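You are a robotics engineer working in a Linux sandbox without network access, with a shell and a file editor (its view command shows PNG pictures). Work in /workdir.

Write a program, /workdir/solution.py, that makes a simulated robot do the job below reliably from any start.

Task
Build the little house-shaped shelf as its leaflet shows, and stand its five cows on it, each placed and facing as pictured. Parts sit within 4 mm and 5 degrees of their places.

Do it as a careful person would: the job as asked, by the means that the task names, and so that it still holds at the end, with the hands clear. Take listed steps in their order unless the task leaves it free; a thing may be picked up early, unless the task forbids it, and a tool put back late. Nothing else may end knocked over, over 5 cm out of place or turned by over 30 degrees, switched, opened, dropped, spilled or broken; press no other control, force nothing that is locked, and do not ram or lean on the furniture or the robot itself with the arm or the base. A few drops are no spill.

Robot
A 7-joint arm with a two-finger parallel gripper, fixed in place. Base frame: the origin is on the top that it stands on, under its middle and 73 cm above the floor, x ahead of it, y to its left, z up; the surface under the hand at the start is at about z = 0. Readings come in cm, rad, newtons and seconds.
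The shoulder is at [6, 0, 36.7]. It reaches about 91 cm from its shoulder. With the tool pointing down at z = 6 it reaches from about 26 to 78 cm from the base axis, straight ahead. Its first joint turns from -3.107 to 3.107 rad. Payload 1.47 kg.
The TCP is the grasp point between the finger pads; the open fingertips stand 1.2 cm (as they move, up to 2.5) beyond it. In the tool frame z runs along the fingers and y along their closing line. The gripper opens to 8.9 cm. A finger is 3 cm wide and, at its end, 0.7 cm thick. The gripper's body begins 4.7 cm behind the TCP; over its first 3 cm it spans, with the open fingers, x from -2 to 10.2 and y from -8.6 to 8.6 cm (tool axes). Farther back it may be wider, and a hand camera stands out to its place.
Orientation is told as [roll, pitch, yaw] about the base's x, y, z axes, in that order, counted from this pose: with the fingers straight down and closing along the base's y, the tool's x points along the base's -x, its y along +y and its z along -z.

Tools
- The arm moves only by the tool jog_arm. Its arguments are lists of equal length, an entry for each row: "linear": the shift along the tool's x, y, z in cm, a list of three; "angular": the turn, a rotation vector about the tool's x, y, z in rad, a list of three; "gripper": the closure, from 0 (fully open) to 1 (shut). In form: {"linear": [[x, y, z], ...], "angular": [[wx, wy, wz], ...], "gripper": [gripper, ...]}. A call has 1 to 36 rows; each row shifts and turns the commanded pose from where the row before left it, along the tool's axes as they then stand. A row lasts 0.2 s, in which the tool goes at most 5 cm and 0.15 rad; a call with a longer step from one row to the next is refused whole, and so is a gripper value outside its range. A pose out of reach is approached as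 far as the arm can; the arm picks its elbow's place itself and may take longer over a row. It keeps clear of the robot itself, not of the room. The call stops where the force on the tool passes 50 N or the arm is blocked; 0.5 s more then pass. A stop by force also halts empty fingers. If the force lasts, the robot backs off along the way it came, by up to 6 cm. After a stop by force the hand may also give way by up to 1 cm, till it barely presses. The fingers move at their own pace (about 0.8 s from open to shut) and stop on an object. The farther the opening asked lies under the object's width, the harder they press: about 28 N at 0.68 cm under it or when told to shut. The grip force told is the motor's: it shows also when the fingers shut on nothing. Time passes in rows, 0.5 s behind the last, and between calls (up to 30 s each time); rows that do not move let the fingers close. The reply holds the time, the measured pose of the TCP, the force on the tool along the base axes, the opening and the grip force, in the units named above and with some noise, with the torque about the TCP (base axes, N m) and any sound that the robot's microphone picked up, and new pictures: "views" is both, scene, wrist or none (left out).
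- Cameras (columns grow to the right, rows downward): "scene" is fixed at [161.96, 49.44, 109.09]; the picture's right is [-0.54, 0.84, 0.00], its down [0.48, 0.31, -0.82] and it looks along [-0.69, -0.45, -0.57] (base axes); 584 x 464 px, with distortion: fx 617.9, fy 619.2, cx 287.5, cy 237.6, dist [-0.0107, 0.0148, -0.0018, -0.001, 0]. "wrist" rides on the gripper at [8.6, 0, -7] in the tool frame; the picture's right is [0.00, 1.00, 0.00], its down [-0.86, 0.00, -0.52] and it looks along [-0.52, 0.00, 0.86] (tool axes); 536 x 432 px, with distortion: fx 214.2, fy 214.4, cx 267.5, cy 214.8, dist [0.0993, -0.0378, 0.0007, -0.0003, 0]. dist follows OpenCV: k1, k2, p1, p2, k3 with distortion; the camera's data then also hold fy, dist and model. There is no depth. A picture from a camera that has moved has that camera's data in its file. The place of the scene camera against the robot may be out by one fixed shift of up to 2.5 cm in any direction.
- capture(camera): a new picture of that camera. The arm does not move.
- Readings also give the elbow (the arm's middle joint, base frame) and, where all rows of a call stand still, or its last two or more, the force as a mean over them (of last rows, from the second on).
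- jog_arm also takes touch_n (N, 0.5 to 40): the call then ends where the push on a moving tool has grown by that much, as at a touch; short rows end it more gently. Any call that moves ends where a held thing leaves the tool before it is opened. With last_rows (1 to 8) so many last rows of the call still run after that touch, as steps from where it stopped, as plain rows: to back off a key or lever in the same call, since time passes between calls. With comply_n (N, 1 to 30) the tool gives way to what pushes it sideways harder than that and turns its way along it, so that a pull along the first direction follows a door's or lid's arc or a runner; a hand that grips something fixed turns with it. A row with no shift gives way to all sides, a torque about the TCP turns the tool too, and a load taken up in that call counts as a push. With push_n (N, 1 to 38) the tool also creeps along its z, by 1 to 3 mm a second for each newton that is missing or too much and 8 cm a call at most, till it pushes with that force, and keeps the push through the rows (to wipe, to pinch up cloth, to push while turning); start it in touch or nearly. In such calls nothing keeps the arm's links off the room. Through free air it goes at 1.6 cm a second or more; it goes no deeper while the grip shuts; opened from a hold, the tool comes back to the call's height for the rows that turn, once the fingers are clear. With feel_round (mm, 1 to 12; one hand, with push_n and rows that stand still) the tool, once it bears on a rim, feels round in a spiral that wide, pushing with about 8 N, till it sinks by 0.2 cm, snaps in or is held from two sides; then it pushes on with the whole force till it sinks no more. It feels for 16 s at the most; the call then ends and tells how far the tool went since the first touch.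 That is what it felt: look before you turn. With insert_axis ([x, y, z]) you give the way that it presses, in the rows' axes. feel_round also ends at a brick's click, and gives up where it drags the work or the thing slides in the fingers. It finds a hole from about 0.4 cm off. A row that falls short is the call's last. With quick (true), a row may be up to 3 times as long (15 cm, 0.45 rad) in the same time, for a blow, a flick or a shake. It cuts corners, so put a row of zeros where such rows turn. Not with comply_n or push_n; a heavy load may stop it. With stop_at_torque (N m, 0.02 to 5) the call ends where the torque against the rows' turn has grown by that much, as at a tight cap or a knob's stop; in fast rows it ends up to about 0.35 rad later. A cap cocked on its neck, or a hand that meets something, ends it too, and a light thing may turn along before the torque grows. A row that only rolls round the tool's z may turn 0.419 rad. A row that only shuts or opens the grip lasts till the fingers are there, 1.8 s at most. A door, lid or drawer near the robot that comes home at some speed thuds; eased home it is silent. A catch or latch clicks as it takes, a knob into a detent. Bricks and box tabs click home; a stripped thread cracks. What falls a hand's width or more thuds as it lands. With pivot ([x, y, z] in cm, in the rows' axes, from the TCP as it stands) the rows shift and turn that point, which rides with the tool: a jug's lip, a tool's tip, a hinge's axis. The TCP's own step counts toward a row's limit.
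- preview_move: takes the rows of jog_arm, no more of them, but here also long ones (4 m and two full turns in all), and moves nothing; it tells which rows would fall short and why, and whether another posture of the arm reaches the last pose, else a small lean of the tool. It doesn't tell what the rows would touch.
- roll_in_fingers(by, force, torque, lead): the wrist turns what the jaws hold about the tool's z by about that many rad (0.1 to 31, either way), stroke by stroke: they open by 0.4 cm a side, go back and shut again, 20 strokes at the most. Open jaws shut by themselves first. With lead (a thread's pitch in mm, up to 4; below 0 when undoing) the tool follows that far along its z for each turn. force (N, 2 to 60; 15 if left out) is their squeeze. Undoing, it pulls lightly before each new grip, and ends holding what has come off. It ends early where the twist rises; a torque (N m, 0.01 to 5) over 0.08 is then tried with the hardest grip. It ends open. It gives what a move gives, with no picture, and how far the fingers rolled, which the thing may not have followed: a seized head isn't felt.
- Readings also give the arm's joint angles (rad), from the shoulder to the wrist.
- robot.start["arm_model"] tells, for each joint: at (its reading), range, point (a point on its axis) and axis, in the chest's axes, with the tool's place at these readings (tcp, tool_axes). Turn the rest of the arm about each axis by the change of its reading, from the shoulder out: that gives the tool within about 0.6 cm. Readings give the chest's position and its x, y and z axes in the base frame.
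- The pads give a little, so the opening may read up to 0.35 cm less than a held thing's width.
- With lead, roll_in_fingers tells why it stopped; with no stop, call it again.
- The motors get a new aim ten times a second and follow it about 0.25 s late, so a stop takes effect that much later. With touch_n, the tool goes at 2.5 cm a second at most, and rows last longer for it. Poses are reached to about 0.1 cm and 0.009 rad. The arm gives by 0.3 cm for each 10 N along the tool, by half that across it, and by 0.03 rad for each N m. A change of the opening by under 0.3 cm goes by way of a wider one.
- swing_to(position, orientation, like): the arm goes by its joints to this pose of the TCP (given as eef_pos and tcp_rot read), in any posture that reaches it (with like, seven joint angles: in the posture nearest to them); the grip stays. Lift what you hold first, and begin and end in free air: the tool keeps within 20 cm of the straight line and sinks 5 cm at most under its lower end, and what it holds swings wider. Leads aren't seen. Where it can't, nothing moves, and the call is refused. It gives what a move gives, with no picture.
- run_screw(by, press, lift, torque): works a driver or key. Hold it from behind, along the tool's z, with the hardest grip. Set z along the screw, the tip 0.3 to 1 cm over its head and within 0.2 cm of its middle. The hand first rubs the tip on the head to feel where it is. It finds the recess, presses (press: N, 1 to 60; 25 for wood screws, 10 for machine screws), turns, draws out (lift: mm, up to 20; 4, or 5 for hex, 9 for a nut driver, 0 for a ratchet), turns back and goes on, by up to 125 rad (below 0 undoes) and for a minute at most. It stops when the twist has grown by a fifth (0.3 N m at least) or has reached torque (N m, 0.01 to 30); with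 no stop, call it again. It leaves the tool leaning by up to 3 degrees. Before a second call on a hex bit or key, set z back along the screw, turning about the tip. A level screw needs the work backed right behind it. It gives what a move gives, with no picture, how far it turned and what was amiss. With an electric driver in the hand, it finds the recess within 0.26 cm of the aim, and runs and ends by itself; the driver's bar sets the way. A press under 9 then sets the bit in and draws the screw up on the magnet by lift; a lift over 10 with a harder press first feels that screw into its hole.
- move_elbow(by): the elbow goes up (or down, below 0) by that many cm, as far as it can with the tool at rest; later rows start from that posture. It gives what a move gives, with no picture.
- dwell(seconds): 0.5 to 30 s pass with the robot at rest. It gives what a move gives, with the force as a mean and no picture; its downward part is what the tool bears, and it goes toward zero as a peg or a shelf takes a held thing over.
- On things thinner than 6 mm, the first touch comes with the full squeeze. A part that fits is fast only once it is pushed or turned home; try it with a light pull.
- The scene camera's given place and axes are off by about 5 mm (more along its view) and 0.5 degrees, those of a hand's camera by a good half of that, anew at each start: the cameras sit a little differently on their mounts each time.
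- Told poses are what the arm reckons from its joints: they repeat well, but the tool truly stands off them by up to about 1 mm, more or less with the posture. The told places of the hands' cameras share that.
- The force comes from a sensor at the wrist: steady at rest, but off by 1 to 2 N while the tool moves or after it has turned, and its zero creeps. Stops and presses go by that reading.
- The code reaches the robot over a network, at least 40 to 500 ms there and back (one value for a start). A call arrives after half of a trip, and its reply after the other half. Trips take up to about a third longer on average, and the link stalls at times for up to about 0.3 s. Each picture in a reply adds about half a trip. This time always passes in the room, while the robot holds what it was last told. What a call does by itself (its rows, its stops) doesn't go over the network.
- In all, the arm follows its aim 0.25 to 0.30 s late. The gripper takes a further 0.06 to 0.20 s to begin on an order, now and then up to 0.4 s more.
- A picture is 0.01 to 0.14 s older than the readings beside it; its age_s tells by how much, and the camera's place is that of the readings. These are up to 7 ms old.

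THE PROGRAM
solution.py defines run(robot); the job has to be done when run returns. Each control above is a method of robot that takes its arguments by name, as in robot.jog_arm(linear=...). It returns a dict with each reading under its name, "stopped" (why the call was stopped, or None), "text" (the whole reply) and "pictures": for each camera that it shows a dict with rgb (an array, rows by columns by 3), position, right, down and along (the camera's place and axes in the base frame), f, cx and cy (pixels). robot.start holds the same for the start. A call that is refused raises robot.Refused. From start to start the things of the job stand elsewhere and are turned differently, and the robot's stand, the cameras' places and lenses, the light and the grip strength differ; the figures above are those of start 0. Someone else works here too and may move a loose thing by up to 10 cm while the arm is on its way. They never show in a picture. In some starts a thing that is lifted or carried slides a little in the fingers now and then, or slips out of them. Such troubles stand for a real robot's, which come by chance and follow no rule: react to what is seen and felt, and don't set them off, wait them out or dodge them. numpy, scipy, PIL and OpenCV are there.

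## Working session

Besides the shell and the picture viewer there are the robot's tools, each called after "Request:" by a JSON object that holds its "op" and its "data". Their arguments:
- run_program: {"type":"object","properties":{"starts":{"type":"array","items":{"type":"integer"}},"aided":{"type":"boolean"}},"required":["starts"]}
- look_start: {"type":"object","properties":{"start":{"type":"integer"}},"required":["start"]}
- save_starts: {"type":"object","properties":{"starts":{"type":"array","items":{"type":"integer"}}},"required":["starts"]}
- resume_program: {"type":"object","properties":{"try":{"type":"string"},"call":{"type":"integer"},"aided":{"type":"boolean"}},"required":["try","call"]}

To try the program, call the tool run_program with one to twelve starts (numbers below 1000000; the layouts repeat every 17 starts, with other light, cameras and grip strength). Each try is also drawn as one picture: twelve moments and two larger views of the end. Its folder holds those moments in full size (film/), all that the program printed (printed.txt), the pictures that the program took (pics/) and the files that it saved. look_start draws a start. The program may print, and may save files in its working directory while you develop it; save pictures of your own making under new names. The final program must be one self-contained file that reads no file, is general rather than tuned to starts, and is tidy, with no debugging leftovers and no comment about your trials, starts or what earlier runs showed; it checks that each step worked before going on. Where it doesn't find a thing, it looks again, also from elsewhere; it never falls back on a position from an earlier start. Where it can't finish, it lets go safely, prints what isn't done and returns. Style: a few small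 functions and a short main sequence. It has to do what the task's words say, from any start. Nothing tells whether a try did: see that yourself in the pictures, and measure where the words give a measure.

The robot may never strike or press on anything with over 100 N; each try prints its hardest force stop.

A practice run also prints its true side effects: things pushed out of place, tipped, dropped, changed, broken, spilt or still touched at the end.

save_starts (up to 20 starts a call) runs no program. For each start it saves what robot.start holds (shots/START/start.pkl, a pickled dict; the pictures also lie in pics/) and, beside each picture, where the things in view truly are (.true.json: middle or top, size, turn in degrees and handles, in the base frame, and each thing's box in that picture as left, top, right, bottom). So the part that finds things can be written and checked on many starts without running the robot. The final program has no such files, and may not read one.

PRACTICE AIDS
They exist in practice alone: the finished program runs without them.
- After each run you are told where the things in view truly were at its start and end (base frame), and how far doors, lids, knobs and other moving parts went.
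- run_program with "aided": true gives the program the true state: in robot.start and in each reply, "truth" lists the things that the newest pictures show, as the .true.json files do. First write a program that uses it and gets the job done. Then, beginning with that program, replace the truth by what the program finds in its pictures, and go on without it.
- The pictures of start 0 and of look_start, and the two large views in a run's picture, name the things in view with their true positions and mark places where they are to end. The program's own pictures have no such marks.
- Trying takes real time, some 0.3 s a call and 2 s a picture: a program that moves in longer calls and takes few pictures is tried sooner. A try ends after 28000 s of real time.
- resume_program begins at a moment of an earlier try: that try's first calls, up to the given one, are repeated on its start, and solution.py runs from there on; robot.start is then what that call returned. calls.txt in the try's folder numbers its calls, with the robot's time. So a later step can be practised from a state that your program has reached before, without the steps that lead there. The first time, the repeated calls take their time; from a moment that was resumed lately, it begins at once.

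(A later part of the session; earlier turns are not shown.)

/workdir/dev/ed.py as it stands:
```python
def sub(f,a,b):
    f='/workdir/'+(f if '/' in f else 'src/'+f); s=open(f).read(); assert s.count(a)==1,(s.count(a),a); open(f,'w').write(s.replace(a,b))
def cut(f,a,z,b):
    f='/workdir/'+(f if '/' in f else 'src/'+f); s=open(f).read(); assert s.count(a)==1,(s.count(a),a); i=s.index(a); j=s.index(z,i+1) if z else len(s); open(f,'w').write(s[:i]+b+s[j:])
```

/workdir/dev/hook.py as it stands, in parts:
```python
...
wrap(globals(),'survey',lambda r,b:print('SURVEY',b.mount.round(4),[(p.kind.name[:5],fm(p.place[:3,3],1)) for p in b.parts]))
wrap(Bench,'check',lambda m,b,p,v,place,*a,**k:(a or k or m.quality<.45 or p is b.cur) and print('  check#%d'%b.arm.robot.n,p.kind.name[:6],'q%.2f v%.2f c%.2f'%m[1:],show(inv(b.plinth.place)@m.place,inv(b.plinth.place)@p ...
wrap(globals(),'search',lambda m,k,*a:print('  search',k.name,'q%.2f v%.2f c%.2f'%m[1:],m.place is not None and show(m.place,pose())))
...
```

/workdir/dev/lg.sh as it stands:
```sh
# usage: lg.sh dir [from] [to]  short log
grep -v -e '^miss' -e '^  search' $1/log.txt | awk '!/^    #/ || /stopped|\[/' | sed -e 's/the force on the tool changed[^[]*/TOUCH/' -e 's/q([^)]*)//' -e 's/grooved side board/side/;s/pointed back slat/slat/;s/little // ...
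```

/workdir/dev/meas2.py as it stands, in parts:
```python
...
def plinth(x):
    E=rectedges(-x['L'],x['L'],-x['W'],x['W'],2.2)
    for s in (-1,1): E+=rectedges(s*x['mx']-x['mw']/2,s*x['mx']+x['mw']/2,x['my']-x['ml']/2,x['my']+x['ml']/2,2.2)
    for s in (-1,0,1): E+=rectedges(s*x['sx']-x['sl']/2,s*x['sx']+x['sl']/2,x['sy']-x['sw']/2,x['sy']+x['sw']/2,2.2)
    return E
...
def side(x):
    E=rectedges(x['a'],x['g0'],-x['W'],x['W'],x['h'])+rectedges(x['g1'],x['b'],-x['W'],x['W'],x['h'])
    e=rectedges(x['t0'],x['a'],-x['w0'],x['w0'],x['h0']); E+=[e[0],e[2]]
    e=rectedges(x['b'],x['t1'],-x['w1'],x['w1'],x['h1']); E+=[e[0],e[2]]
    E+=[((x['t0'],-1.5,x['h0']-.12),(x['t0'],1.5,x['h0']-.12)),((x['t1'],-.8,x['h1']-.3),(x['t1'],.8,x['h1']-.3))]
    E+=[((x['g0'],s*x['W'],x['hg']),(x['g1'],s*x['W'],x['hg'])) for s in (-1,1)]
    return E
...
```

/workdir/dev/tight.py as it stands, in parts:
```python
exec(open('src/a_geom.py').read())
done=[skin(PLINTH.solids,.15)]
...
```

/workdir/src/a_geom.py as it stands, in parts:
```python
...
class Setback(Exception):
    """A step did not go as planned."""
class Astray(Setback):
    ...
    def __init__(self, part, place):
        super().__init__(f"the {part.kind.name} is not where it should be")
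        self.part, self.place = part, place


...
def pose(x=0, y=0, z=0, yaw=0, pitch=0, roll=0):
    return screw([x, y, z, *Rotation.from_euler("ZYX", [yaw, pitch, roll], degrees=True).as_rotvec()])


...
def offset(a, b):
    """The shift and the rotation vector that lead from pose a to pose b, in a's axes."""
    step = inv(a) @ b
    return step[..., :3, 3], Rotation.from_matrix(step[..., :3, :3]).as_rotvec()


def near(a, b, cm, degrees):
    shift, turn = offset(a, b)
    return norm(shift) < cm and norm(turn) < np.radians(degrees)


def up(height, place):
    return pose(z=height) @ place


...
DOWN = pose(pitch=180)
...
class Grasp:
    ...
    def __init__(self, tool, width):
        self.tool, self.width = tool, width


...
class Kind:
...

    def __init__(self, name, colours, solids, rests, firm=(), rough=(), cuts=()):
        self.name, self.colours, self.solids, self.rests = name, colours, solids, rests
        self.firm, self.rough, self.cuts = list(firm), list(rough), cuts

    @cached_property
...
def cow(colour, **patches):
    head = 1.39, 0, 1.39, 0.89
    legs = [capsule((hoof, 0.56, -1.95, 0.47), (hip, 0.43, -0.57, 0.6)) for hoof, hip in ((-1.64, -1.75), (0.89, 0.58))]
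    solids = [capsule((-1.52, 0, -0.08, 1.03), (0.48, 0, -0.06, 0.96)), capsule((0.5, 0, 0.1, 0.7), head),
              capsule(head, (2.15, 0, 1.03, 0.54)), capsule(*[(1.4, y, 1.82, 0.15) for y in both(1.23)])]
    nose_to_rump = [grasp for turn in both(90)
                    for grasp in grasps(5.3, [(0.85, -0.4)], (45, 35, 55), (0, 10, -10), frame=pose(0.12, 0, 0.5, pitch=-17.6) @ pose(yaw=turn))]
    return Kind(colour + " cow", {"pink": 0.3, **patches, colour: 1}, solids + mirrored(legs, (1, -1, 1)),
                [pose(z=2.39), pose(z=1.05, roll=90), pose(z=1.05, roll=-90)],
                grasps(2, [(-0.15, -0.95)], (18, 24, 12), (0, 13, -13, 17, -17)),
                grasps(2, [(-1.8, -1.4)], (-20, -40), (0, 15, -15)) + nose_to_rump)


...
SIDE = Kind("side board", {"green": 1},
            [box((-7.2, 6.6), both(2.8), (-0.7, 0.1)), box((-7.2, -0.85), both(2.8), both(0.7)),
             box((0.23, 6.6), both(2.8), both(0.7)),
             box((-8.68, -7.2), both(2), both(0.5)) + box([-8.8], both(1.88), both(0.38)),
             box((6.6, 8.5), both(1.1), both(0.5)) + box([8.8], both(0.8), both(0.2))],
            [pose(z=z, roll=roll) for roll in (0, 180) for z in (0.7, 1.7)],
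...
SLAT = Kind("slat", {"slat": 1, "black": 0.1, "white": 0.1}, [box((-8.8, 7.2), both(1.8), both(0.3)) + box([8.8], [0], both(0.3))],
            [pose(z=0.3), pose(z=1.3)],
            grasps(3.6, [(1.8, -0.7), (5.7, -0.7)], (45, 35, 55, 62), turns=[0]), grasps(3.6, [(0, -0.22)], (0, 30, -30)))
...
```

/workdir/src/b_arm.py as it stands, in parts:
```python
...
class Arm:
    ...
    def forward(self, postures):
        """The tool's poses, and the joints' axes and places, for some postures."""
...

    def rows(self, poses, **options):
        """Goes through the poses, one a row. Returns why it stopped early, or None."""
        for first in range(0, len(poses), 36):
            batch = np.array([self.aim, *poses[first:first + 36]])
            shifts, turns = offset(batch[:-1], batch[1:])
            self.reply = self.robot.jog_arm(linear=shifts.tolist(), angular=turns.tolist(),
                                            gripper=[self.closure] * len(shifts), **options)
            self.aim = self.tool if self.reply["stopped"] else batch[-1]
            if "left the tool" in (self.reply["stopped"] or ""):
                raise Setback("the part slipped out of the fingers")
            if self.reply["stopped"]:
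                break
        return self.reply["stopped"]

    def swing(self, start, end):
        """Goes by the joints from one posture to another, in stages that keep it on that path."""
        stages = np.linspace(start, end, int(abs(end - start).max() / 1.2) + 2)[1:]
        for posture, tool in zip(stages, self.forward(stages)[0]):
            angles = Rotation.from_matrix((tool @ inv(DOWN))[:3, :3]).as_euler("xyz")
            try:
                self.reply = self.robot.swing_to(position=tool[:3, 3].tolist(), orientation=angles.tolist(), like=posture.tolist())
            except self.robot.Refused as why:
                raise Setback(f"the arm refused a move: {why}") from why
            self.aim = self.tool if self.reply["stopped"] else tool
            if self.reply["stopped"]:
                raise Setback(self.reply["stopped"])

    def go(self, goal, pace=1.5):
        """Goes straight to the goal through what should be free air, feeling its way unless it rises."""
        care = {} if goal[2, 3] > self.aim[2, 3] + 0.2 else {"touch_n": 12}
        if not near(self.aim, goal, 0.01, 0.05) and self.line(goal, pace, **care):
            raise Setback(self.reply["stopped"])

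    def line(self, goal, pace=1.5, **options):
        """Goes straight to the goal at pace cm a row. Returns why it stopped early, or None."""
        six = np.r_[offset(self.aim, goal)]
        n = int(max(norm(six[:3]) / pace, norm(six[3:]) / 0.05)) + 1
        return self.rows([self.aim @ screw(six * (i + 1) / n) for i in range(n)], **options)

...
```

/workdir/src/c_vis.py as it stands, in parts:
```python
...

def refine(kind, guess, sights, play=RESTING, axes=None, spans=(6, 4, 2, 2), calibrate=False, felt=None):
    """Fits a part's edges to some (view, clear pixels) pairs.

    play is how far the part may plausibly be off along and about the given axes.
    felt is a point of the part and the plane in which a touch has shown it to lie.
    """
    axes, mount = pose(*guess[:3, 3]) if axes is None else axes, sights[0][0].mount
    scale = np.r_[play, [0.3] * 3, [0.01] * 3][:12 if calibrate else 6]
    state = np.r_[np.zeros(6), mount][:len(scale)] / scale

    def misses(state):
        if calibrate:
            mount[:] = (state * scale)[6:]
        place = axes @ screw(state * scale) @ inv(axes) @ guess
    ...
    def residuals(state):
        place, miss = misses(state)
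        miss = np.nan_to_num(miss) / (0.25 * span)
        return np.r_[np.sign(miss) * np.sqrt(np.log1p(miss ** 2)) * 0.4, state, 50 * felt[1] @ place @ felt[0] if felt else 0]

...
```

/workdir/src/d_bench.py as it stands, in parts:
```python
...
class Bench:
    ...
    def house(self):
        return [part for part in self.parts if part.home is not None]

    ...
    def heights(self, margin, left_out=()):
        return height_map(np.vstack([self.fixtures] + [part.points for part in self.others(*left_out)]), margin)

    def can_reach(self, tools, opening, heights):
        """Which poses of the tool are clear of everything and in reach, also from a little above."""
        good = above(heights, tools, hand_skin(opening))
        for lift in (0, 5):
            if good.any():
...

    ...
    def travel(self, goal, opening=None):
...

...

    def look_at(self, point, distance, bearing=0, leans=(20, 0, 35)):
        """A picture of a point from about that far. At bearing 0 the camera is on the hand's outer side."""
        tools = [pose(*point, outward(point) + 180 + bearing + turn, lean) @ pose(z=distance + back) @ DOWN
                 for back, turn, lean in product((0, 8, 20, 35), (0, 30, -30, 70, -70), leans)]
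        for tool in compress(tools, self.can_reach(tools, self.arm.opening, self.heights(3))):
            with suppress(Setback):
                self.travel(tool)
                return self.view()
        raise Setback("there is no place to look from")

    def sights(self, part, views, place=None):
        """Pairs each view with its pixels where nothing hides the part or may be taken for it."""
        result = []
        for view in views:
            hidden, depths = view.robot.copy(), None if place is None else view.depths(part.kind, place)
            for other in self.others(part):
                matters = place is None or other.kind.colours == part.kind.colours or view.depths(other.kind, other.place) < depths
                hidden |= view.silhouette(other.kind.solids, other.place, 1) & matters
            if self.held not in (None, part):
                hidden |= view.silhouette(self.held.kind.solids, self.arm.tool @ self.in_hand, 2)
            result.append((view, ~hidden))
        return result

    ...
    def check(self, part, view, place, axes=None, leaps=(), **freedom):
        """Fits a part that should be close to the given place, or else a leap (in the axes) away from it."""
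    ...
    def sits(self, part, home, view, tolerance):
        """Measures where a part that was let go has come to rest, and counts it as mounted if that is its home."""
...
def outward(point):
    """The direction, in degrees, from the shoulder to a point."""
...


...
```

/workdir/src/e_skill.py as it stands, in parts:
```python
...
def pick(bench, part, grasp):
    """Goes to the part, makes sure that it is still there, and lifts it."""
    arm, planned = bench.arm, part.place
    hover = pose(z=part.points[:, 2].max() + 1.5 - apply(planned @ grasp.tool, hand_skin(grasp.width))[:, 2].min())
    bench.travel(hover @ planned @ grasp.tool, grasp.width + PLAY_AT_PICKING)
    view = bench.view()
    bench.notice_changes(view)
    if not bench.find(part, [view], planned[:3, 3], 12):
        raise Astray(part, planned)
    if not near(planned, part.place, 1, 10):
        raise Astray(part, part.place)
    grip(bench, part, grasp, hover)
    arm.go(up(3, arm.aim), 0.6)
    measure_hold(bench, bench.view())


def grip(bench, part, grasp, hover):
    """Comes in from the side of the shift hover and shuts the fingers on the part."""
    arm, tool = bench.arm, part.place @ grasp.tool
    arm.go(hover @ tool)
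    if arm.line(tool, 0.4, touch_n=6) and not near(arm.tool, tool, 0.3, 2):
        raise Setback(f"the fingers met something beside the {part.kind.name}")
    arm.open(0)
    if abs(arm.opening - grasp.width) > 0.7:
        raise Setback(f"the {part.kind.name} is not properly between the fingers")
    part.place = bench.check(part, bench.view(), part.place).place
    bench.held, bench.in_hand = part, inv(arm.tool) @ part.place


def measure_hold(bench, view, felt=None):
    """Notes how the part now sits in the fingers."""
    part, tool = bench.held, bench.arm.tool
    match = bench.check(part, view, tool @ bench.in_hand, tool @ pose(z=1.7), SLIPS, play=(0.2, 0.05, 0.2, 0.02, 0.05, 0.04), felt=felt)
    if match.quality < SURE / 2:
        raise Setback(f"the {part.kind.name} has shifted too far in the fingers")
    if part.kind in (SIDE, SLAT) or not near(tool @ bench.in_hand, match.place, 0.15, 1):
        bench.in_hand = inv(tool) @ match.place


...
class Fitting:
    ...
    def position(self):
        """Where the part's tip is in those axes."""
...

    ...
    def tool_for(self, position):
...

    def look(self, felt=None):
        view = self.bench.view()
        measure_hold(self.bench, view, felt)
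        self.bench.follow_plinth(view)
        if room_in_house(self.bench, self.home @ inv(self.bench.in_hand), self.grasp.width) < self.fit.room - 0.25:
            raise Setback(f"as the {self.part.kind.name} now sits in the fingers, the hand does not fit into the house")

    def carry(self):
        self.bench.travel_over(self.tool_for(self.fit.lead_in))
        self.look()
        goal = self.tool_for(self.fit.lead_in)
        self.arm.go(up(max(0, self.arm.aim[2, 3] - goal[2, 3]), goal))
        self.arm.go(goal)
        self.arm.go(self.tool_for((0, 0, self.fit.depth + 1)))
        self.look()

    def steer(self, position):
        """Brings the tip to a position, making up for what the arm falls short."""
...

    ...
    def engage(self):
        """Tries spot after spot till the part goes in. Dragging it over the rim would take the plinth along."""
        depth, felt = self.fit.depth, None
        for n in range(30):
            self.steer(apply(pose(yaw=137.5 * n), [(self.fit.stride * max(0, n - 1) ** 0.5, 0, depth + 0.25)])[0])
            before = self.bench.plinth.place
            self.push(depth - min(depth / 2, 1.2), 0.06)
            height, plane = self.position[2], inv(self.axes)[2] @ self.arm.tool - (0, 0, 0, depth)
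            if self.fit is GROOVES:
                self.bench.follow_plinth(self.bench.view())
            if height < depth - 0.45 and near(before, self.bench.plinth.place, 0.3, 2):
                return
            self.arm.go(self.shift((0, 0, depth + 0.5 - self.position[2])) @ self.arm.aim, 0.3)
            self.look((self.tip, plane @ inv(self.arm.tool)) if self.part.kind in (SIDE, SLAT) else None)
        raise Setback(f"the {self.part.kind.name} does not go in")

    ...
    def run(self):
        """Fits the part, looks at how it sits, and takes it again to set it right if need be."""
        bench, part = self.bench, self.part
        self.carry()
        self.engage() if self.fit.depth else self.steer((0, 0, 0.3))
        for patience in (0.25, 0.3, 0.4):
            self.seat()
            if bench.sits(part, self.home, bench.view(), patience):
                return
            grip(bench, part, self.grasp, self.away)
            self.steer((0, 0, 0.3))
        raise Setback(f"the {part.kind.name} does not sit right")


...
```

```bash
cd /workdir; grep -B4 -E 'SETBACK.*(slipped|left the)' runs/012_start13/log.txt | grep -v search | sed -e 's/q([^)]*)//;s/the commanded pose is now the measured one//' | cut -c1-190; for d in runs/009* runs/01[01]*; do echo $d $(grep -c PLAN $d/log.txt) $(grep -c 'left the tool' $d/log.txt); done; grep -h heard runs/012*/log.txt | sed 's/.*\[/[/'; grep -A3 '#8[67] ' runs/012_start6/log.txt | cut -c1-150 | head -5; tail -3 runs/012_start13/calls.txt | cut -c1-200; cat runs/012_start13/printed.txt | tail -3
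```

```text
    #94 jog 4  t217 (63.06 2.98 4.25) F(-0.1 0.2 1.2) w 2.05 22.8   
    #95 jog 1 views=wrist t218 (63.06 2.99 4.25) F(-0.1 0.2 1.3) w 2.05 22.8   
  check#95 black  q0.44 v0.32 c0.00 (0.04 0.10 -0.00)(0.0 0.0 -4.9)
    #96 jog 6  t221 (63.04 3.00 7.15) F(-0.1 -0.1 -0.2) w 0.0 18.0  stopped in row 6: the held thing left the tool;  
SETBACK the part slipped out of the fingers
--
  check#115 black  q0.55 v0.36 c0.00 (-0.05 0.03 0.03)(-0.0 0.2 0.6)
  check#115 plinth q0.91 v0.52 c0.70 (-0.11 -0.05 -0.00)(0.0 -0.0 0.6)
    #116 jog 1 touch=12 t258 (45.05 -2.63 25.01) F(0.1 -0.0 -0.4) w 2.01 23.1   
    #117 jog 12 touch=12 t262 (45.03 -2.62 17.62) F(0.1 -0.1 -0.1) w 0.0 18.5  stopped in row 6: the held thing left the tool;  ['heard: thud']
SETBACK the part slipped out of the fingers
runs/009_start1 11 3
runs/009_start13 5 0
runs/009_start3 43 2
runs/010_start11 0 0
runs/011_start11 0 0
runs/011_start13 4 0
runs/011_start2 0 0
runs/011_start6 6 0
['heard: thud, thud']
['heard: thud']
    #86 jog 12 touch=6 t231 (63.21 -53.85 5.16) F(0.0 -0.3 0.1) w 6.49 0.1 q(-0.5 1.3 -0.4 1.1 -0.8 0.3 2.0)  
    #87 jog 4  t233 (63.44 -53.76 5.44) F(-0.3 0.5 3.2) w 0.99 27.1 q(-0.5 1.3 -0.4 1.1 -0.8 0.3 2.0) stopped in row 3: the held thing left the tool; 
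SETBACK the part slipped out of the fingers
    #88 jog 4  t236 (63.40 -53.77 5.48) F(0.1 0.0 -0.2) w 6.56 0.2 q(-0.5 1.3 -0.4 1.1 -0.8 0.3 2.0)  
    #89 jog 4  t238 (63.31 -53.81 15.17) F(0.1 0.2 0.4) w 6.56 0.0 q(-0.5 1.1 -0.4 1.2 -0.8 0.3 1.9)  
206 447.5 s swing_to
207 449.8 s swing_to
208 450.7 s jog_arm
```

```bash
cd /workdir; cat > dev/p.py <<'EOF'
from ed import *
sub('a_geom.py','[(0.85, -0.4)], (45, 35, 55), (0, 10, -10), frame=pose(0.12, 0, 0.5, pitch=-17.6)','[(1.27, -1.95)], [45], frame=pose(0.1, 0, 0.5, pitch=-12)')
sub('a_geom.py','''    def __init__(self, name, colours, solids, rests, firm=(), rough=(), cuts=()):
        self.name, self.colours, self.solids, self.rests = name, colours, solids, rests
''','''    def __init__(self, name, colours, solids, rests, firm=(), rough=(), cuts=()):
        self.name, self.colours, self.solids, self.rests = name, colours, solids, rests
        self.is_cow = name.endswith("cow")
''')
sub('c_vis.py',', calibrate=False, felt=None)',', calibrate=False)')
sub('c_vis.py','    felt is a point of the part and the plane in which a touch has shown it to lie.\n','')
sub('c_vis.py',', state, 50 * felt[1] @ place @ felt[0] if felt else 0]',', state]')
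cut('b_arm.py','    def swing(','    def line(','''    def swing(self, start, end):
        """Goes by the joints from one posture to another, in stages that keep it on that path."""
        stages = np.linspace(start, end, int(abs(end - start).max() / 1.2) + 2)
        for before, posture in zip(stages, stages[1:]):
            path = self.forward(np.linspace(before, posture, 30))[0]
            angles = Rotation.from_matrix((path[-1] @ inv(DOWN))[:3, :3]).as_euler("xyz")
            try:
                self.note(self.robot.swing_to(position=path[-1, :3, 3].tolist(), orientation=angles.tolist(), like=posture.tolist()), path[-1])
            except self.robot.Refused:
                self.rows(path)
            if self.reply["stopped"]:
                raise Setback(self.reply["stopped"])

    def go(self, goal, pace=1.5, **options):
        """Goes straight to the goal through what should be free air."""
        if not near(self.aim, goal, 0.01, 0.05) and self.line(goal, pace, **options):
            raise Setback(self.reply["stopped"])

''')
cut('b_arm.py','    def rows(','    def swing(','''    def note(self, reply, aim):
        self.reply = reply
        self.aim = self.tool if reply["stopped"] else aim
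        if "left the tool" in (reply["stopped"] or ""):
            raise Setback("the part slipped out of the fingers")

    def rows(self, poses, **options):
        """Goes through the poses, one a row. Returns why it stopped early, or None."""
        for first in range(0, len(poses), 36):
            batch = np.array([self.aim, *poses[first:first + 36]])
            shifts, turns = offset(batch[:-1], batch[1:])
            self.note(self.robot.jog_arm(linear=shifts.tolist(), angular=turns.tolist(),
                                         gripper=[self.closure] * len(shifts), **options), batch[-1])
            if self.reply["stopped"]:
                break
        return self.reply["stopped"]

''')
sub('e_skill.py','''    arm.go(up(3, arm.aim), 0.6)
    measure_hold(bench, bench.view())
''','''    arm.go(up(3, arm.aim), 0.6)
''')
sub('e_skill.py','''    part.place = bench.check(part, bench.view(), part.place).place
''','''    if not part.kind.is_cow:
        part.place = bench.check(part, bench.view(), part.place).place
''')
sub('e_skill.py','def measure_hold(bench, view, felt=None)','def measure_hold(bench, view)')
sub('e_skill.py','0.05, 0.04), felt=felt)','0.05, 0.02))')
sub('e_skill.py','''    def look(self, felt=None):
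        view = self.bench.view()
        measure_hold(self.bench, view, felt)
''','''    def look(self):
        view = self.bench.view()
        if not self.part.kind.is_cow:
            measure_hold(self.bench, view)
''')
sub('e_skill.py','''        self.arm.go(self.tool_for((0, 0, self.fit.depth + 1)))
''','''        self.arm.go(self.tool_for((0, 0, self.fit.depth + 1)), touch_n=10)
''')
sub('e_skill.py','''            height, plane = self.position[2], inv(self.axes)[2] @ self.arm.tool - (0, 0, 0, depth)
''','''            height = self.position[2]
''')
sub('e_skill.py','''self.look((self.tip, plane @ inv(self.arm.tool)) if self.part.kind in (SIDE, SLAT) else None)''','self.look()')
sub('e_skill.py','''        self.engage() if self.fit.depth else self.steer((0, 0, 0.3))
''','''        if self.fit.depth:
            self.engage()
''')
sub('e_skill.py','''            if bench.sits(part, self.home, bench.view(), patience):
                return
''','''            if bench.sits(part, self.home, bench.look_down_on(self.home) if part.kind.is_cow else bench.view(), patience):
                return
            if part.kind.is_cow:
                bench.travel(self.away @ part.place @ self.grasp.tool)
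''')
cut('d_bench.py','    def look_at(','    def sights(','''    def look_from(self, tools):
        """A picture from the first of these poses of the tool that the hand gets to."""
        for tool in compress(tools, self.can_reach(tools, self.arm.opening, self.heights(2.6))):
            with suppress(Setback):
                self.travel(tool)
                return self.view()
        raise Setback("there is no place to look from")

    def look_at(self, point, distance, bearing=0, leans=(20, 0, 35)):
        """A picture of a point from about that far. At bearing 0 the camera is on the hand's outer side."""
        return self.look_from([pose(*point, outward(point) + 180 + bearing + turn, lean) @ pose(z=distance + back) @ DOWN
                               for back, turn, lean in product((0, 8, 20, 35), (0, 30, -30, 70, -70), leans)])

    def look_down_on(self, home):
        """A picture of a place in the house from above, with the hand in front of the house."""
        return self.look_from([self.plinth.place @ pose(0, -4, home[2, 3] + height, yaw, lean) @ pose(8.6, 0, -7) @ DOWN
                               for height, yaw, lean in product((15, 20, 27), (-90, -60, -120, -20, -160), (0, 20, -10))])

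''')
EOF
cd dev && python p.py && cd .. && sed -i "s/(a or k or m.quality<.45 or p is b.cur)/(a or k or m.quality<.45<m.in_view or p is b.cur)/" dev/hook.py && sh mk.sh
```

```text
(no output)
```

Request:
{"op": "run_program", "data": {"starts": [2,3,7,8,10,14], "aided": true}}

```text
start 2: the program ran to its end; ended at 209 s after 106 calls; force stops 0; side effects: none; picture: runs/013_start2/film.png
truly, at the start (base frame, cm): green plinth middle [40.3, -26.5, 1.1], turned -171.0 degrees; grooved side board middle [70.5, -13.6, 1.7], turned 90.0 degrees; grooved side board middle [61.5, -13.7, 1.7], turned 90.0 degrees; pointed back slat middle [20.8, -24.7, 1.3], turned 169.0 degrees; pointed back slat middle [14.2, -23.4, 1.3], turned 169.0 degrees; pointed back slat middle [7.6, -22.2, 1.3], turned 169.0 degrees; sliding shelf board middle [35.5, -3.8, 0.5], turned -149.0 degrees; slotted top board middle [73.0, -38.7, 0.5], turned 133.0 degrees; gable roof middle [11.6, -39.0, 5.6], turned 179.0 degrees; little black cow middle [35.0, -38.2, 2.4], turned 90.0 degrees; little pink cow middle [60.6, -27.8, 2.4], turned 86.0 degrees; little brown cow middle [27.9, -38.9, 2.4], turned 90.0 degrees; little white cow middle [39.7, -39.3, 2.4], turned -91.0 degrees; little yellow cow middle [48.8, -37.2, 2.4], turned 82.0 degrees; pine batten frame middle [66.0, -13.5, 0.5], turned -180.0 degrees
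truly, at the end (base frame, cm): green plinth middle [40.3, -26.5, 1.1], turned -171.0 degrees; grooved side board middle [31.5, -27.4, 9.4], turned 10.0 degrees; grooved side board middle [48.9, -24.6, 9.4], turned -171.0 degrees; pointed back slat middle [20.8, -24.7, 1.3], turned 169.0 degrees; pointed back slat middle [14.2, -23.4, 1.3], turned 169.0 degrees; pointed back slat middle [7.6, -22.2, 1.3], turned 169.0 degrees; sliding shelf board middle [35.5, -3.8, 0.5], turned -149.0 degrees; slotted top board middle [73.0, -38.7, 0.5], turned 133.0 degrees; gable roof middle [11.6, -39.0, 5.6], turned 179.0 degrees; little black cow middle [33.4, -34.9, 1.3], turned -6.0 degrees; little pink cow middle [60.6, -27.8, 2.4], turned 86.0 degrees; little brown cow middle [27.9, -38.9, 2.4], turned 90.0 degrees; little white cow middle [39.7, -39.3, 2.4], turned -91.0 degrees; little yellow cow middle [48.8, -37.2, 2.4], turned 82.0 degrees; cow shelf leaflet middle [40.1, -54.5, 13.3], turned -180.0 degrees; pine batten frame middle [14.2, -23.1, 0.5], turned 169.0 degrees
 line 1045, in run
    move = plan(bench, step, failed)
  File "solution.py", line 1087, in g
    r=f(*a,**k); after(r,*a,**k); return r
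  File "solution.py", line 857, in plan
    raise Setback(f"the hand cannot get at the {step.kind.name}")
<run_path>.Setback: the hand cannot get at the black cow

start 3: the program ran to its end; ended at 398 s after 205 calls; force stops 0; side effects: none; picture: runs/013_start3/film.png
truly, at the start (base frame, cm): green plinth middle [44.6, -27.3, 1.1], turned -177.0 degrees; grooved side board middle [77.6, -17.1, 1.7], turned 103.0 degrees; grooved side board middle [68.8, -19.2, 1.7], turned 103.0 degrees; pointed back slat middle [25.3, -17.7, 1.3], turned -178.0 degrees; pointed back slat middle [18.6, -18.0, 1.3], turned -178.0 degrees; pointed back slat middle [11.9, -18.2, 1.3], turned -178.0 degrees; sliding shelf board middle [55.8, -6.7, 0.5], turned 88.0 degrees; slotted top board middle [74.9, -36.4, 0.5], turned -180.0 degrees; gable roof middle [20.7, -37.4, 5.6], turned -179.0 degrees; little black cow middle [38.1, -3.8, 2.4], turned -32.0 degrees; little pink cow middle [70.6, -45.5, 2.4], turned -150.0 degrees; little brown cow middle [36.5, -17.6, 2.4], turned -145.0 degrees; little white cow middle [37.3, -38.7, 2.4], turned 110.0 degrees; little yellow cow middle [46.3, -39.2, 2.4], turned 1.0 degrees; cow shelf leaflet middle [43.7, -53.9, 13.3], turned -179.0 degrees; pine batten frame middle [18.6, -17.7, 0.5], turned -178.0 degrees
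truly, at the end (base frame, cm): green plinth middle [44.6, -27.3, 1.1], turned -177.0 degrees; grooved side board middle [35.9, -27.4, 9.4], turned 3.0 degrees; grooved side board middle [53.4, -26.3, 9.4], turned -176.0 degrees; pointed back slat middle [25.3, -17.7, 1.3], turned -178.0 degrees; pointed back slat middle [18.6, -18.0, 1.3], turned -178.0 degrees; pointed back slat middle [11.9, -18.2, 1.3], turned -178.0 degrees; sliding shelf board middle [55.8, -6.7, 0.5], turned 88.0 degrees; slotted top board middle [74.9, -36.4, 0.5], turned -180.0 degrees; gable roof middle [20.7, -37.4, 5.6], turned -179.0 degrees; little black cow middle [48.7, -26.7, 4.6], turned -175.0 degrees; little pink cow middle [68.8, -54.2, 1.3], turned 34.0 degrees; little brown cow middle [36.5, -17.6, 2.4], turned -145.0 degrees; little white cow middle [37.3, -38.7, 2.4], turned 110.0 degrees; little yellow cow middle [46.3, -39.2, 2.4], turned 1.0 degrees; cow shelf leaflet middle [43.7, -53.9, 13.3], turned -179.0 degrees; pine batten frame middle [73.2, -18.0, 0.5], turned -167.0 degrees
, line 1045, in run
    move = plan(bench, step, failed)
  File "solution.py", line 1087, in g
    r=f(*a,**k); after(r,*a,**k); return r
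  File "solution.py", line 857, in plan
    raise Setback(f"the hand cannot get at the {step.kind.name}")
<run_path>.Setback: the hand cannot get at the pink cow

start 7: the program ran to its end; ended at 241 s after 120 calls; force stops 0; side effects: none; picture: runs/013_start7/film.png
truly, at the start (base frame, cm): green plinth middle [28.6, -31.0, 1.1], turned -94.0 degrees; grooved side board middle [26.6, -4.1, 1.7], turned 174.0 degrees; grooved side board middle [25.7, -13.1, 1.7], turned 174.0 degrees; pointed back slat middle [28.4, -49.5, 1.3], turned -106.0 degrees; pointed back slat middle [26.5, -56.0, 1.3], turned -106.0 degrees; pointed back slat middle [24.6, -62.4, 1.3], turned -106.0 degrees; sliding shelf board middle [12.7, -32.0, 0.5], turned 74.0 degrees; slotted top board middle [42.3, -6.0, 0.5], turned -94.0 degrees; gable roof middle [42.6, -60.5, 5.6], turned -89.0 degrees; little black cow middle [40.4, -32.4, 2.4], turned 36.0 degrees; little pink cow middle [40.1, -20.7, 2.4], turned 8.0 degrees; little brown cow middle [54.2, -55.2, 2.4], turned 57.0 degrees; little white cow middle [50.7, 0.5, 2.4], turned -62.0 degrees; little yellow cow middle [21.8, 8.4, 2.4], turned -170.0 degrees; pine batten frame middle [26.2, -55.9, 0.5], turned -106.0 degrees; cow shelf leaflet middle [58.1, -29.1, 13.3], turned -90.0 degrees
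truly, at the end (base frame, cm): green plinth middle [28.6, -31.0, 1.1], turned -94.0 degrees; grooved side board middle [27.4, -39.7, 9.4], turned 86.0 degrees; grooved side board middle [28.8, -22.1, 9.4], turned -94.0 degrees; pointed back slat middle [28.4, -49.5, 1.3], turned -106.0 degrees; pointed back slat middle [26.5, -56.0, 1.3], turned -106.0 degrees; pointed back slat middle [24.6, -62.4, 1.3], turned -106.0 degrees; sliding shelf board middle [12.7, -32.0, 0.5], turned 74.0 degrees; slotted top board middle [42.3, -6.0, 0.5], turned -94.0 degrees; gable roof middle [42.6, -60.6, 5.6], turned -89.0 degrees; little black cow middle [46.2, -46.3, 1.3], turned -122.0 degrees; little pink cow middle [40.1, -20.7, 2.4], turned 8.0 degrees; little brown cow middle [54.2, -55.2, 2.4], turned 57.0 degrees; little white cow middle [50.7, 0.5, 2.4], turned -62.0 degrees; little yellow cow middle [21.8, 8.4, 2.4], turned -170.0 degrees; cow shelf leaflet middle [58.1, -29.1, 13.3], turned -90.0 degrees; pine batten frame middle [26.0, -8.6, 0.5], turned -96.0 degrees
 line 1045, in run
    move = plan(bench, step, failed)
  File "solution.py", line 1087, in g
    r=f(*a,**k); after(r,*a,**k); return r
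  File "solution.py", line 857, in plan
    raise Setback(f"the hand cannot get at the {step.kind.name}")
<run_path>.Setback: the hand cannot get at the black cow

start 8: the program ran to its end; ended at 1114 s after 634 calls; force stops 0; side effects: none; picture: runs/013_start8/film.png
truly, at the start (base frame, cm): green plinth middle [37.1, -28.5, 1.1], turned 173.0 degrees; grooved side board middle [67.2, -28.2, 1.7], turned 104.0 degrees; grooved side board middle [58.4, -30.4, 1.7], turned 104.0 degrees; pointed back slat middle [17.7, -26.8, 1.3], turned -180.0 degrees; pointed back slat middle [11.0, -26.8, 1.3], turned -180.0 degrees; pointed back slat middle [4.3, -26.8, 1.3], turned -180.0 degrees; sliding shelf board middle [41.3, -14.0, 0.5], turned 155.0 degrees; slotted top board middle [64.6, -45.0, 0.5], turned 1.0 degrees; gable roof middle [5.8, -40.7, 5.6], turned 179.0 degrees; little black cow middle [27.7, -43.6, 2.4], turned 107.0 degrees; little pink cow middle [49.7, -41.8, 2.4], turned 104.0 degrees; little brown cow middle [8.1, -48.9, 2.4], turned 133.0 degrees; little white cow middle [20.1, -14.6, 2.4], turned -3.0 degrees; little yellow cow middle [37.1, -44.8, 2.4], turned 101.0 degrees; cow shelf leaflet middle [34.7, -60.9, 13.3], turned -180.0 degrees; pine batten frame middle [11.0, -26.5, 0.5], turned -180.0 degrees
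truly, at the end (base frame, cm): green plinth middle [37.0, -27.9, 1.1], turned 173.0 degrees; grooved side board middle [28.3, -26.4, 9.4], turned -7.0 degrees; grooved side board middle [45.8, -28.6, 9.4], turned 173.0 degrees; pointed back slat middle [31.5, -30.2, 9.3], turned -8.0 degrees; sliding shelf board middle [37.0, -27.3, 9.1], turned 173.0 degrees; slotted top board middle [37.0, -27.5, 16.5], turned -7.0 degrees; gable roof middle [37.0, -27.5, 22.6], turned 173.0 degrees; little black cow middle [40.8, -28.1, 4.6], turned 169.0 degrees; little pink cow middle [33.2, -26.9, 4.6], turned -11.0 degrees; little brown cow middle [41.1, -28.0, 12.0], turned 169.0 degrees; little white cow middle [33.2, -27.0, 12.0], turned -5.0 degrees; little yellow cow middle [36.9, -27.4, 19.4], turned 171.0 degrees; cow shelf leaflet middle [34.7, -60.9, 13.3], turned -180.0 degrees; pine batten frame middle [62.8, -29.1, 0.5], turned -166.0 degrees; pine batten frame middle [10.8, -26.5, 0.5], turned -180.0 degrees

start 10: the program ran to its end; ended at 272 s after 134 calls; force stops 0; side effects: none; picture: runs/013_start10/film.png
truly, at the start (base frame, cm): green plinth middle [39.0, -24.0, 1.1], turned 177.0 degrees; grooved side board middle [69.8, -17.1, 1.7], turned 101.0 degrees; grooved side board middle [61.0, -18.9, 1.7], turned 101.0 degrees; pointed back slat middle [22.8, -21.8, 1.3], turned -180.0 degrees; pointed back slat middle [16.1, -21.8, 1.3], turned -180.0 degrees; pointed back slat middle [9.4, -21.8, 1.3], turned -180.0 degrees; sliding shelf board middle [38.9, -4.2, 0.5], turned -81.0 degrees; slotted top board middle [72.8, -35.1, 0.5], turned -171.0 degrees; gable roof middle [5.6, -38.4, 5.6], turned 1.0 degrees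; little black cow middle [29.1, -10.5, 2.4], turned -163.0 degrees; little pink cow middle [67.8, -49.4, 2.4], turned 120.0 degrees; little brown cow middle [25.5, -39.9, 2.4], turned -72.0 degrees; little white cow middle [35.4, -37.5, 2.4], turned 175.0 degrees; little yellow cow middle [55.4, -38.0, 2.4], turned 109.0 degrees; pine batten frame middle [65.3, -17.8, 0.5], turned -169.0 degrees; pine batten frame middle [16.1, -21.5, 0.5], turned -180.0 degrees
truly, at the end (base frame, cm): green plinth middle [38.9, -24.0, 1.1], turned 177.0 degrees; grooved side board middle [30.1, -23.1, 9.4], turned -3.0 degrees; grooved side board middle [47.7, -24.0, 9.4], turned 177.0 degrees; pointed back slat middle [22.8, -21.8, 1.3], turned -180.0 degrees; pointed back slat middle [16.1, -21.8, 1.3], turned -180.0 degrees; pointed back slat middle [9.4, -21.8, 1.3], turned -180.0 degrees; sliding shelf board middle [38.9, -4.2, 0.5], turned -81.0 degrees; slotted top board middle [72.8, -35.1, 0.5], turned -171.0 degrees; gable roof middle [5.6, -38.4, 5.6], turned 1.0 degrees; little black cow middle [43.0, -23.6, 4.6], turned 179.0 degrees; little pink cow middle [67.8, -49.4, 2.4], turned 120.0 degrees; little brown cow middle [25.5, -39.9, 2.4], turned -72.0 degrees; little white cow middle [35.4, -37.5, 2.4], turned 175.0 degrees; little yellow cow middle [55.4, -38.0, 2.4], turned 109.0 degrees; pine batten frame middle [16.1, -21.5, 0.5], turned -180.0 degrees; pine batten frame middle [65.3, -17.8, 0.5], turned -169.0 degrees
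, line 1045, in run
    move = plan(bench, step, failed)
  File "solution.py", line 1087, in g
    r=f(*a,**k); after(r,*a,**k); return r
  File "solution.py", line 857, in plan
    raise Setback(f"the hand cannot get at the {step.kind.name}")
<run_path>.Setback: the hand cannot get at the pink cow

start 14: the program ran to its end; ended at 323 s after 171 calls; force stops 0; side effects: none; picture: runs/013_start14/film.png
truly, at the start (base frame, cm): green plinth middle [38.8, -24.5, 1.1], turned -176.0 degrees; grooved side board middle [72.0, -20.8, 1.7], turned 76.0 degrees; grooved side board middle [63.3, -18.6, 1.7], turned 76.0 degrees; pointed back slat middle [18.6, -21.6, 1.3], turned -159.0 degrees; pointed back slat middle [12.3, -24.0, 1.3], turned -159.0 degrees; pointed back slat middle [6.0, -26.4, 1.3], turned -159.0 degrees; sliding shelf board middle [43.8, -11.8, 0.5], turned -160.0 degrees; slotted top board middle [66.3, -36.2, 0.5], turned 171.0 degrees; gable roof middle [12.2, -39.9, 5.6], turned 180.0 degrees; little black cow middle [28.0, -35.1, 2.4], turned 78.0 degrees; little pink cow middle [51.2, -39.2, 2.4], turned 98.0 degrees; little brown cow middle [29.5, -11.5, 2.4], turned 93.0 degrees; little white cow middle [37.4, -37.9, 2.4], turned 136.0 degrees; little yellow cow middle [44.2, -35.7, 2.4], turned 74.0 degrees; cow shelf leaflet middle [38.2, -56.2, 13.3], turned 180.0 degrees; pine batten frame middle [12.2, -23.7, 0.5], turned -159.0 degrees
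truly, at the end (base frame, cm): green plinth middle [38.8, -24.5, 1.1], turned -176.0 degrees; grooved side board middle [30.0, -24.6, 9.4], turned 4.0 degrees; grooved side board middle [47.6, -23.5, 9.4], turned -176.0 degrees; pointed back slat middle [18.6, -21.6, 1.3], turned -159.0 degrees; pointed back slat middle [12.3, -24.0, 1.3], turned -159.0 degrees; pointed back slat middle [6.0, -26.4, 1.3], turned -159.0 degrees; sliding shelf board middle [43.8, -11.8, 0.5], turned -160.0 degrees; slotted top board middle [66.3, -36.2, 0.5], turned 171.0 degrees; gable roof middle [12.2, -39.9, 5.6], turned 180.0 degrees; little black cow middle [42.9, -23.8, 4.6], turned 173.0 degrees; little pink cow middle [51.2, -39.2, 2.4], turned 98.0 degrees; little brown cow middle [29.5, -11.5, 2.4], turned 93.0 degrees; little white cow middle [37.4, -37.9, 2.4], turned 136.0 degrees; little yellow cow middle [44.2, -35.7, 2.4], turned 74.0 degrees; pine batten frame middle [67.7, -19.5, 0.5], turned 166.0 degrees; cow shelf leaflet middle [38.2, -56.2, 13.3], turned 180.0 degrees
ve, trouble)
    ~~~~~~~^^^^^^^^^^^^^^^^^^^^^^
  File "solution.py", line 1032, in recover
    park(bench, move.grasp, part.place)
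    ~~~~^^^^^^^^^^^^^^^^^^^^^^^^^^^^^^^
  File "solution.py", line 920, in park
    raise Astray(part, place)
<run_path>.Astray: the black cow is not where it should be
```

```bash
cd /workdir; for s in 2 3 7; do grep -e PLAN runs/013_start$s/log.txt | tail -1; grep -B4 -E 'SETBACK' runs/013_start$s/log.txt | grep -v search | sed -e 's/q([^)]*)//;s/the commanded pose is now the measured one//' | cut -c1-150; done; sh dev/lg.sh runs/013_start14 | sed -n '/PLAN.*black/,/Traceback/p' | head -30
```

```text
PLAN#93 black cow : 14 g14 home
    #100 jog 13 touch=6 t199 (34.53 -39.33 4.09) F(-0.0 -0.2 -0.1) w 3.2 0.0   
    #101 jog 4  t201 (34.51 -39.34 4.20) F(0.1 0.5 2.3) w 2.04 28.1   
    #102 jog 6  t203 (34.49 -39.33 7.15) F(-0.1 -0.4 -0.4) w 2.0 27.7   
    #103 jog 7  t205 (34.59 -39.49 19.48) F(-0.1 -0.1 1.1) w 0.0 21.9  stopped in row 7: the held thing left the tool;  
SETBACK the part slipped out of the fingers
PLAN#190 pink cow : 11 g13 home
    #122 jog 1  t247 (37.10 -3.70 9.13) F(-1.0 -0.3 -0.5) w 3.19 0.1   
    #123 jog 13 touch=6 t251 (37.15 -3.59 4.21) F(-0.1 0.2 0.2) w 3.19 0.0   
    #124 jog 4  t252 (37.15 -3.59 4.24) F(-0.4 -0.1 0.9) w 2.04 20.9   
    #125 jog 5  t254 (37.07 -3.61 7.17) F(-0.2 -0.1 -0.3) w 0.0 16.1  stopped in row 5: the held thing left the tool;  
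SETBACK the part slipped out of the fingers
--
    #198 jog 13 touch=6 t386 (71.29 -44.63 4.13) F(0.1 0.2 0.1) w 3.19 0.0   
    #199 jog 4  t388 (71.29 -44.64 4.18) F(-0.1 0.5 1.1) w 2.04 21.2   
    #200 jog 5  t390 (71.26 -44.71 7.16) F(-0.4 0.1 -0.4) w 2.04 21.0   
    #201 jog 7  t392 (71.44 -44.84 21.89) F(-0.6 0.6 2.3) w 0.0 17.2  stopped in row 7: the held thing left the tool;  
SETBACK the part slipped out of the fingers
PLAN#103 black cow : 14 g2 home
    #36 jog 1 views=wrist t91 (28.21 -13.30 3.83) F(-0.2 -0.1 0.2) w 5.6 20.7   
  check#36 side b q0.96 v0.58 c0.60 (-0.04 -0.02 0.01)(-0.0 0.0 -0.0)
    #37 jog 6  t93 (28.13 -13.33 6.73) F(0.1 -0.4 -0.7) w 5.6 20.7   
    #38 jog 4  t95 (28.19 -13.37 15.76) F(-0.0 -0.0 -0.1) w 0.0 17.0  stopped in row 4: the held thing left the tool;  
SETBACK the part slipped out of the fingers
--
    #113 jog 4  t229 (39.45 -32.65 4.34) F(0.2 0.1 0.4) w 1.96 20.7   
    #114 jog 6  t230 (39.43 -32.57 7.32) F(0.1 0.2 -0.4) w 1.96 20.8   
    #115 jog 8  t233 (39.38 -32.59 25.20) F(0.0 0.0 0.0) w 0.0 16.1   ['heard: thud']
    #116 swi 0  t234 (39.42 -32.68 25.24) F(-0.1 -0.0 -0.2) w 0.0 16.5  the held thing left the tool;  
SETBACK the part slipped out of the fingers
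PLAN#91 black cow : 14 g13 home
check#97 black  q0.59 v0.69 c0.00 (-0.02 -0.05 0.00)(0.0 -0.0 -0.6)
TRUE black cow (-4.1 -0.5 22.1) -6.0 1
check#105 plinth q1.00 v0.46 c0.64 (0.03 -0.04 -0.00)(-0.0 -0.0 0.0)
TRUE black cow (-4.0 -0.5 5.7) -6.0 1
check#109 plinth q0.99 v0.20 c0.00 (-0.01 0.03 -0.00)(-0.0 -0.0 0.1)
push#110 to -0.10 at (0.045 -0.055 -0.061) 
TRUE side (8.8 -0.5 9.4) 0.0 0
TRUE side (-8.8 -0.4 9.4) 0.0 0
TRUE black cow (-3.9 -0.6 4.6) -6.0 0
check#117 plinth q0.98 v0.21 c0.00 (0.02 0.02 0.00)(-0.0 -0.0 -0.1)
check#117 black  q0.74 v0.14 c0.00 (0.14 -0.06 -0.00)(-0.3 -0.1 -4.0)
push#128 to -0.10 at (-0.046 -0.074 0.026) 
TRUE side (8.8 -0.4 9.4) 0.0 0
TRUE side (-8.8 -0.5 9.4) 0.0 0
TRUE black cow (-4.1 -0.4 4.6) -6.0 0
check#135 plinth q0.98 v0.21 c0.00 (-0.00 -0.00 0.00)(-0.0 0.0 -0.0)
check#135 black  q0.80 v0.14 c0.00 (-0.01 0.02 0.00)(-0.5 0.0 -4.1)
push#146 to -0.10 at (0.010 -0.020 -0.007) 
check#153 plinth q0.98 v0.21 c0.00 (0.02 -0.02 0.00)(-0.0 -0.0 -0.0)
check#153 black  q0.73 v0.13 c0.00 (0.01 -0.00 -0.00)(-0.3 -0.1 -5.4)
SETBACK the black cow does not sit right
TRUE black cow (-4.1 -0.4 4.6) -11.0 0
Traceback (most recent call last):
```

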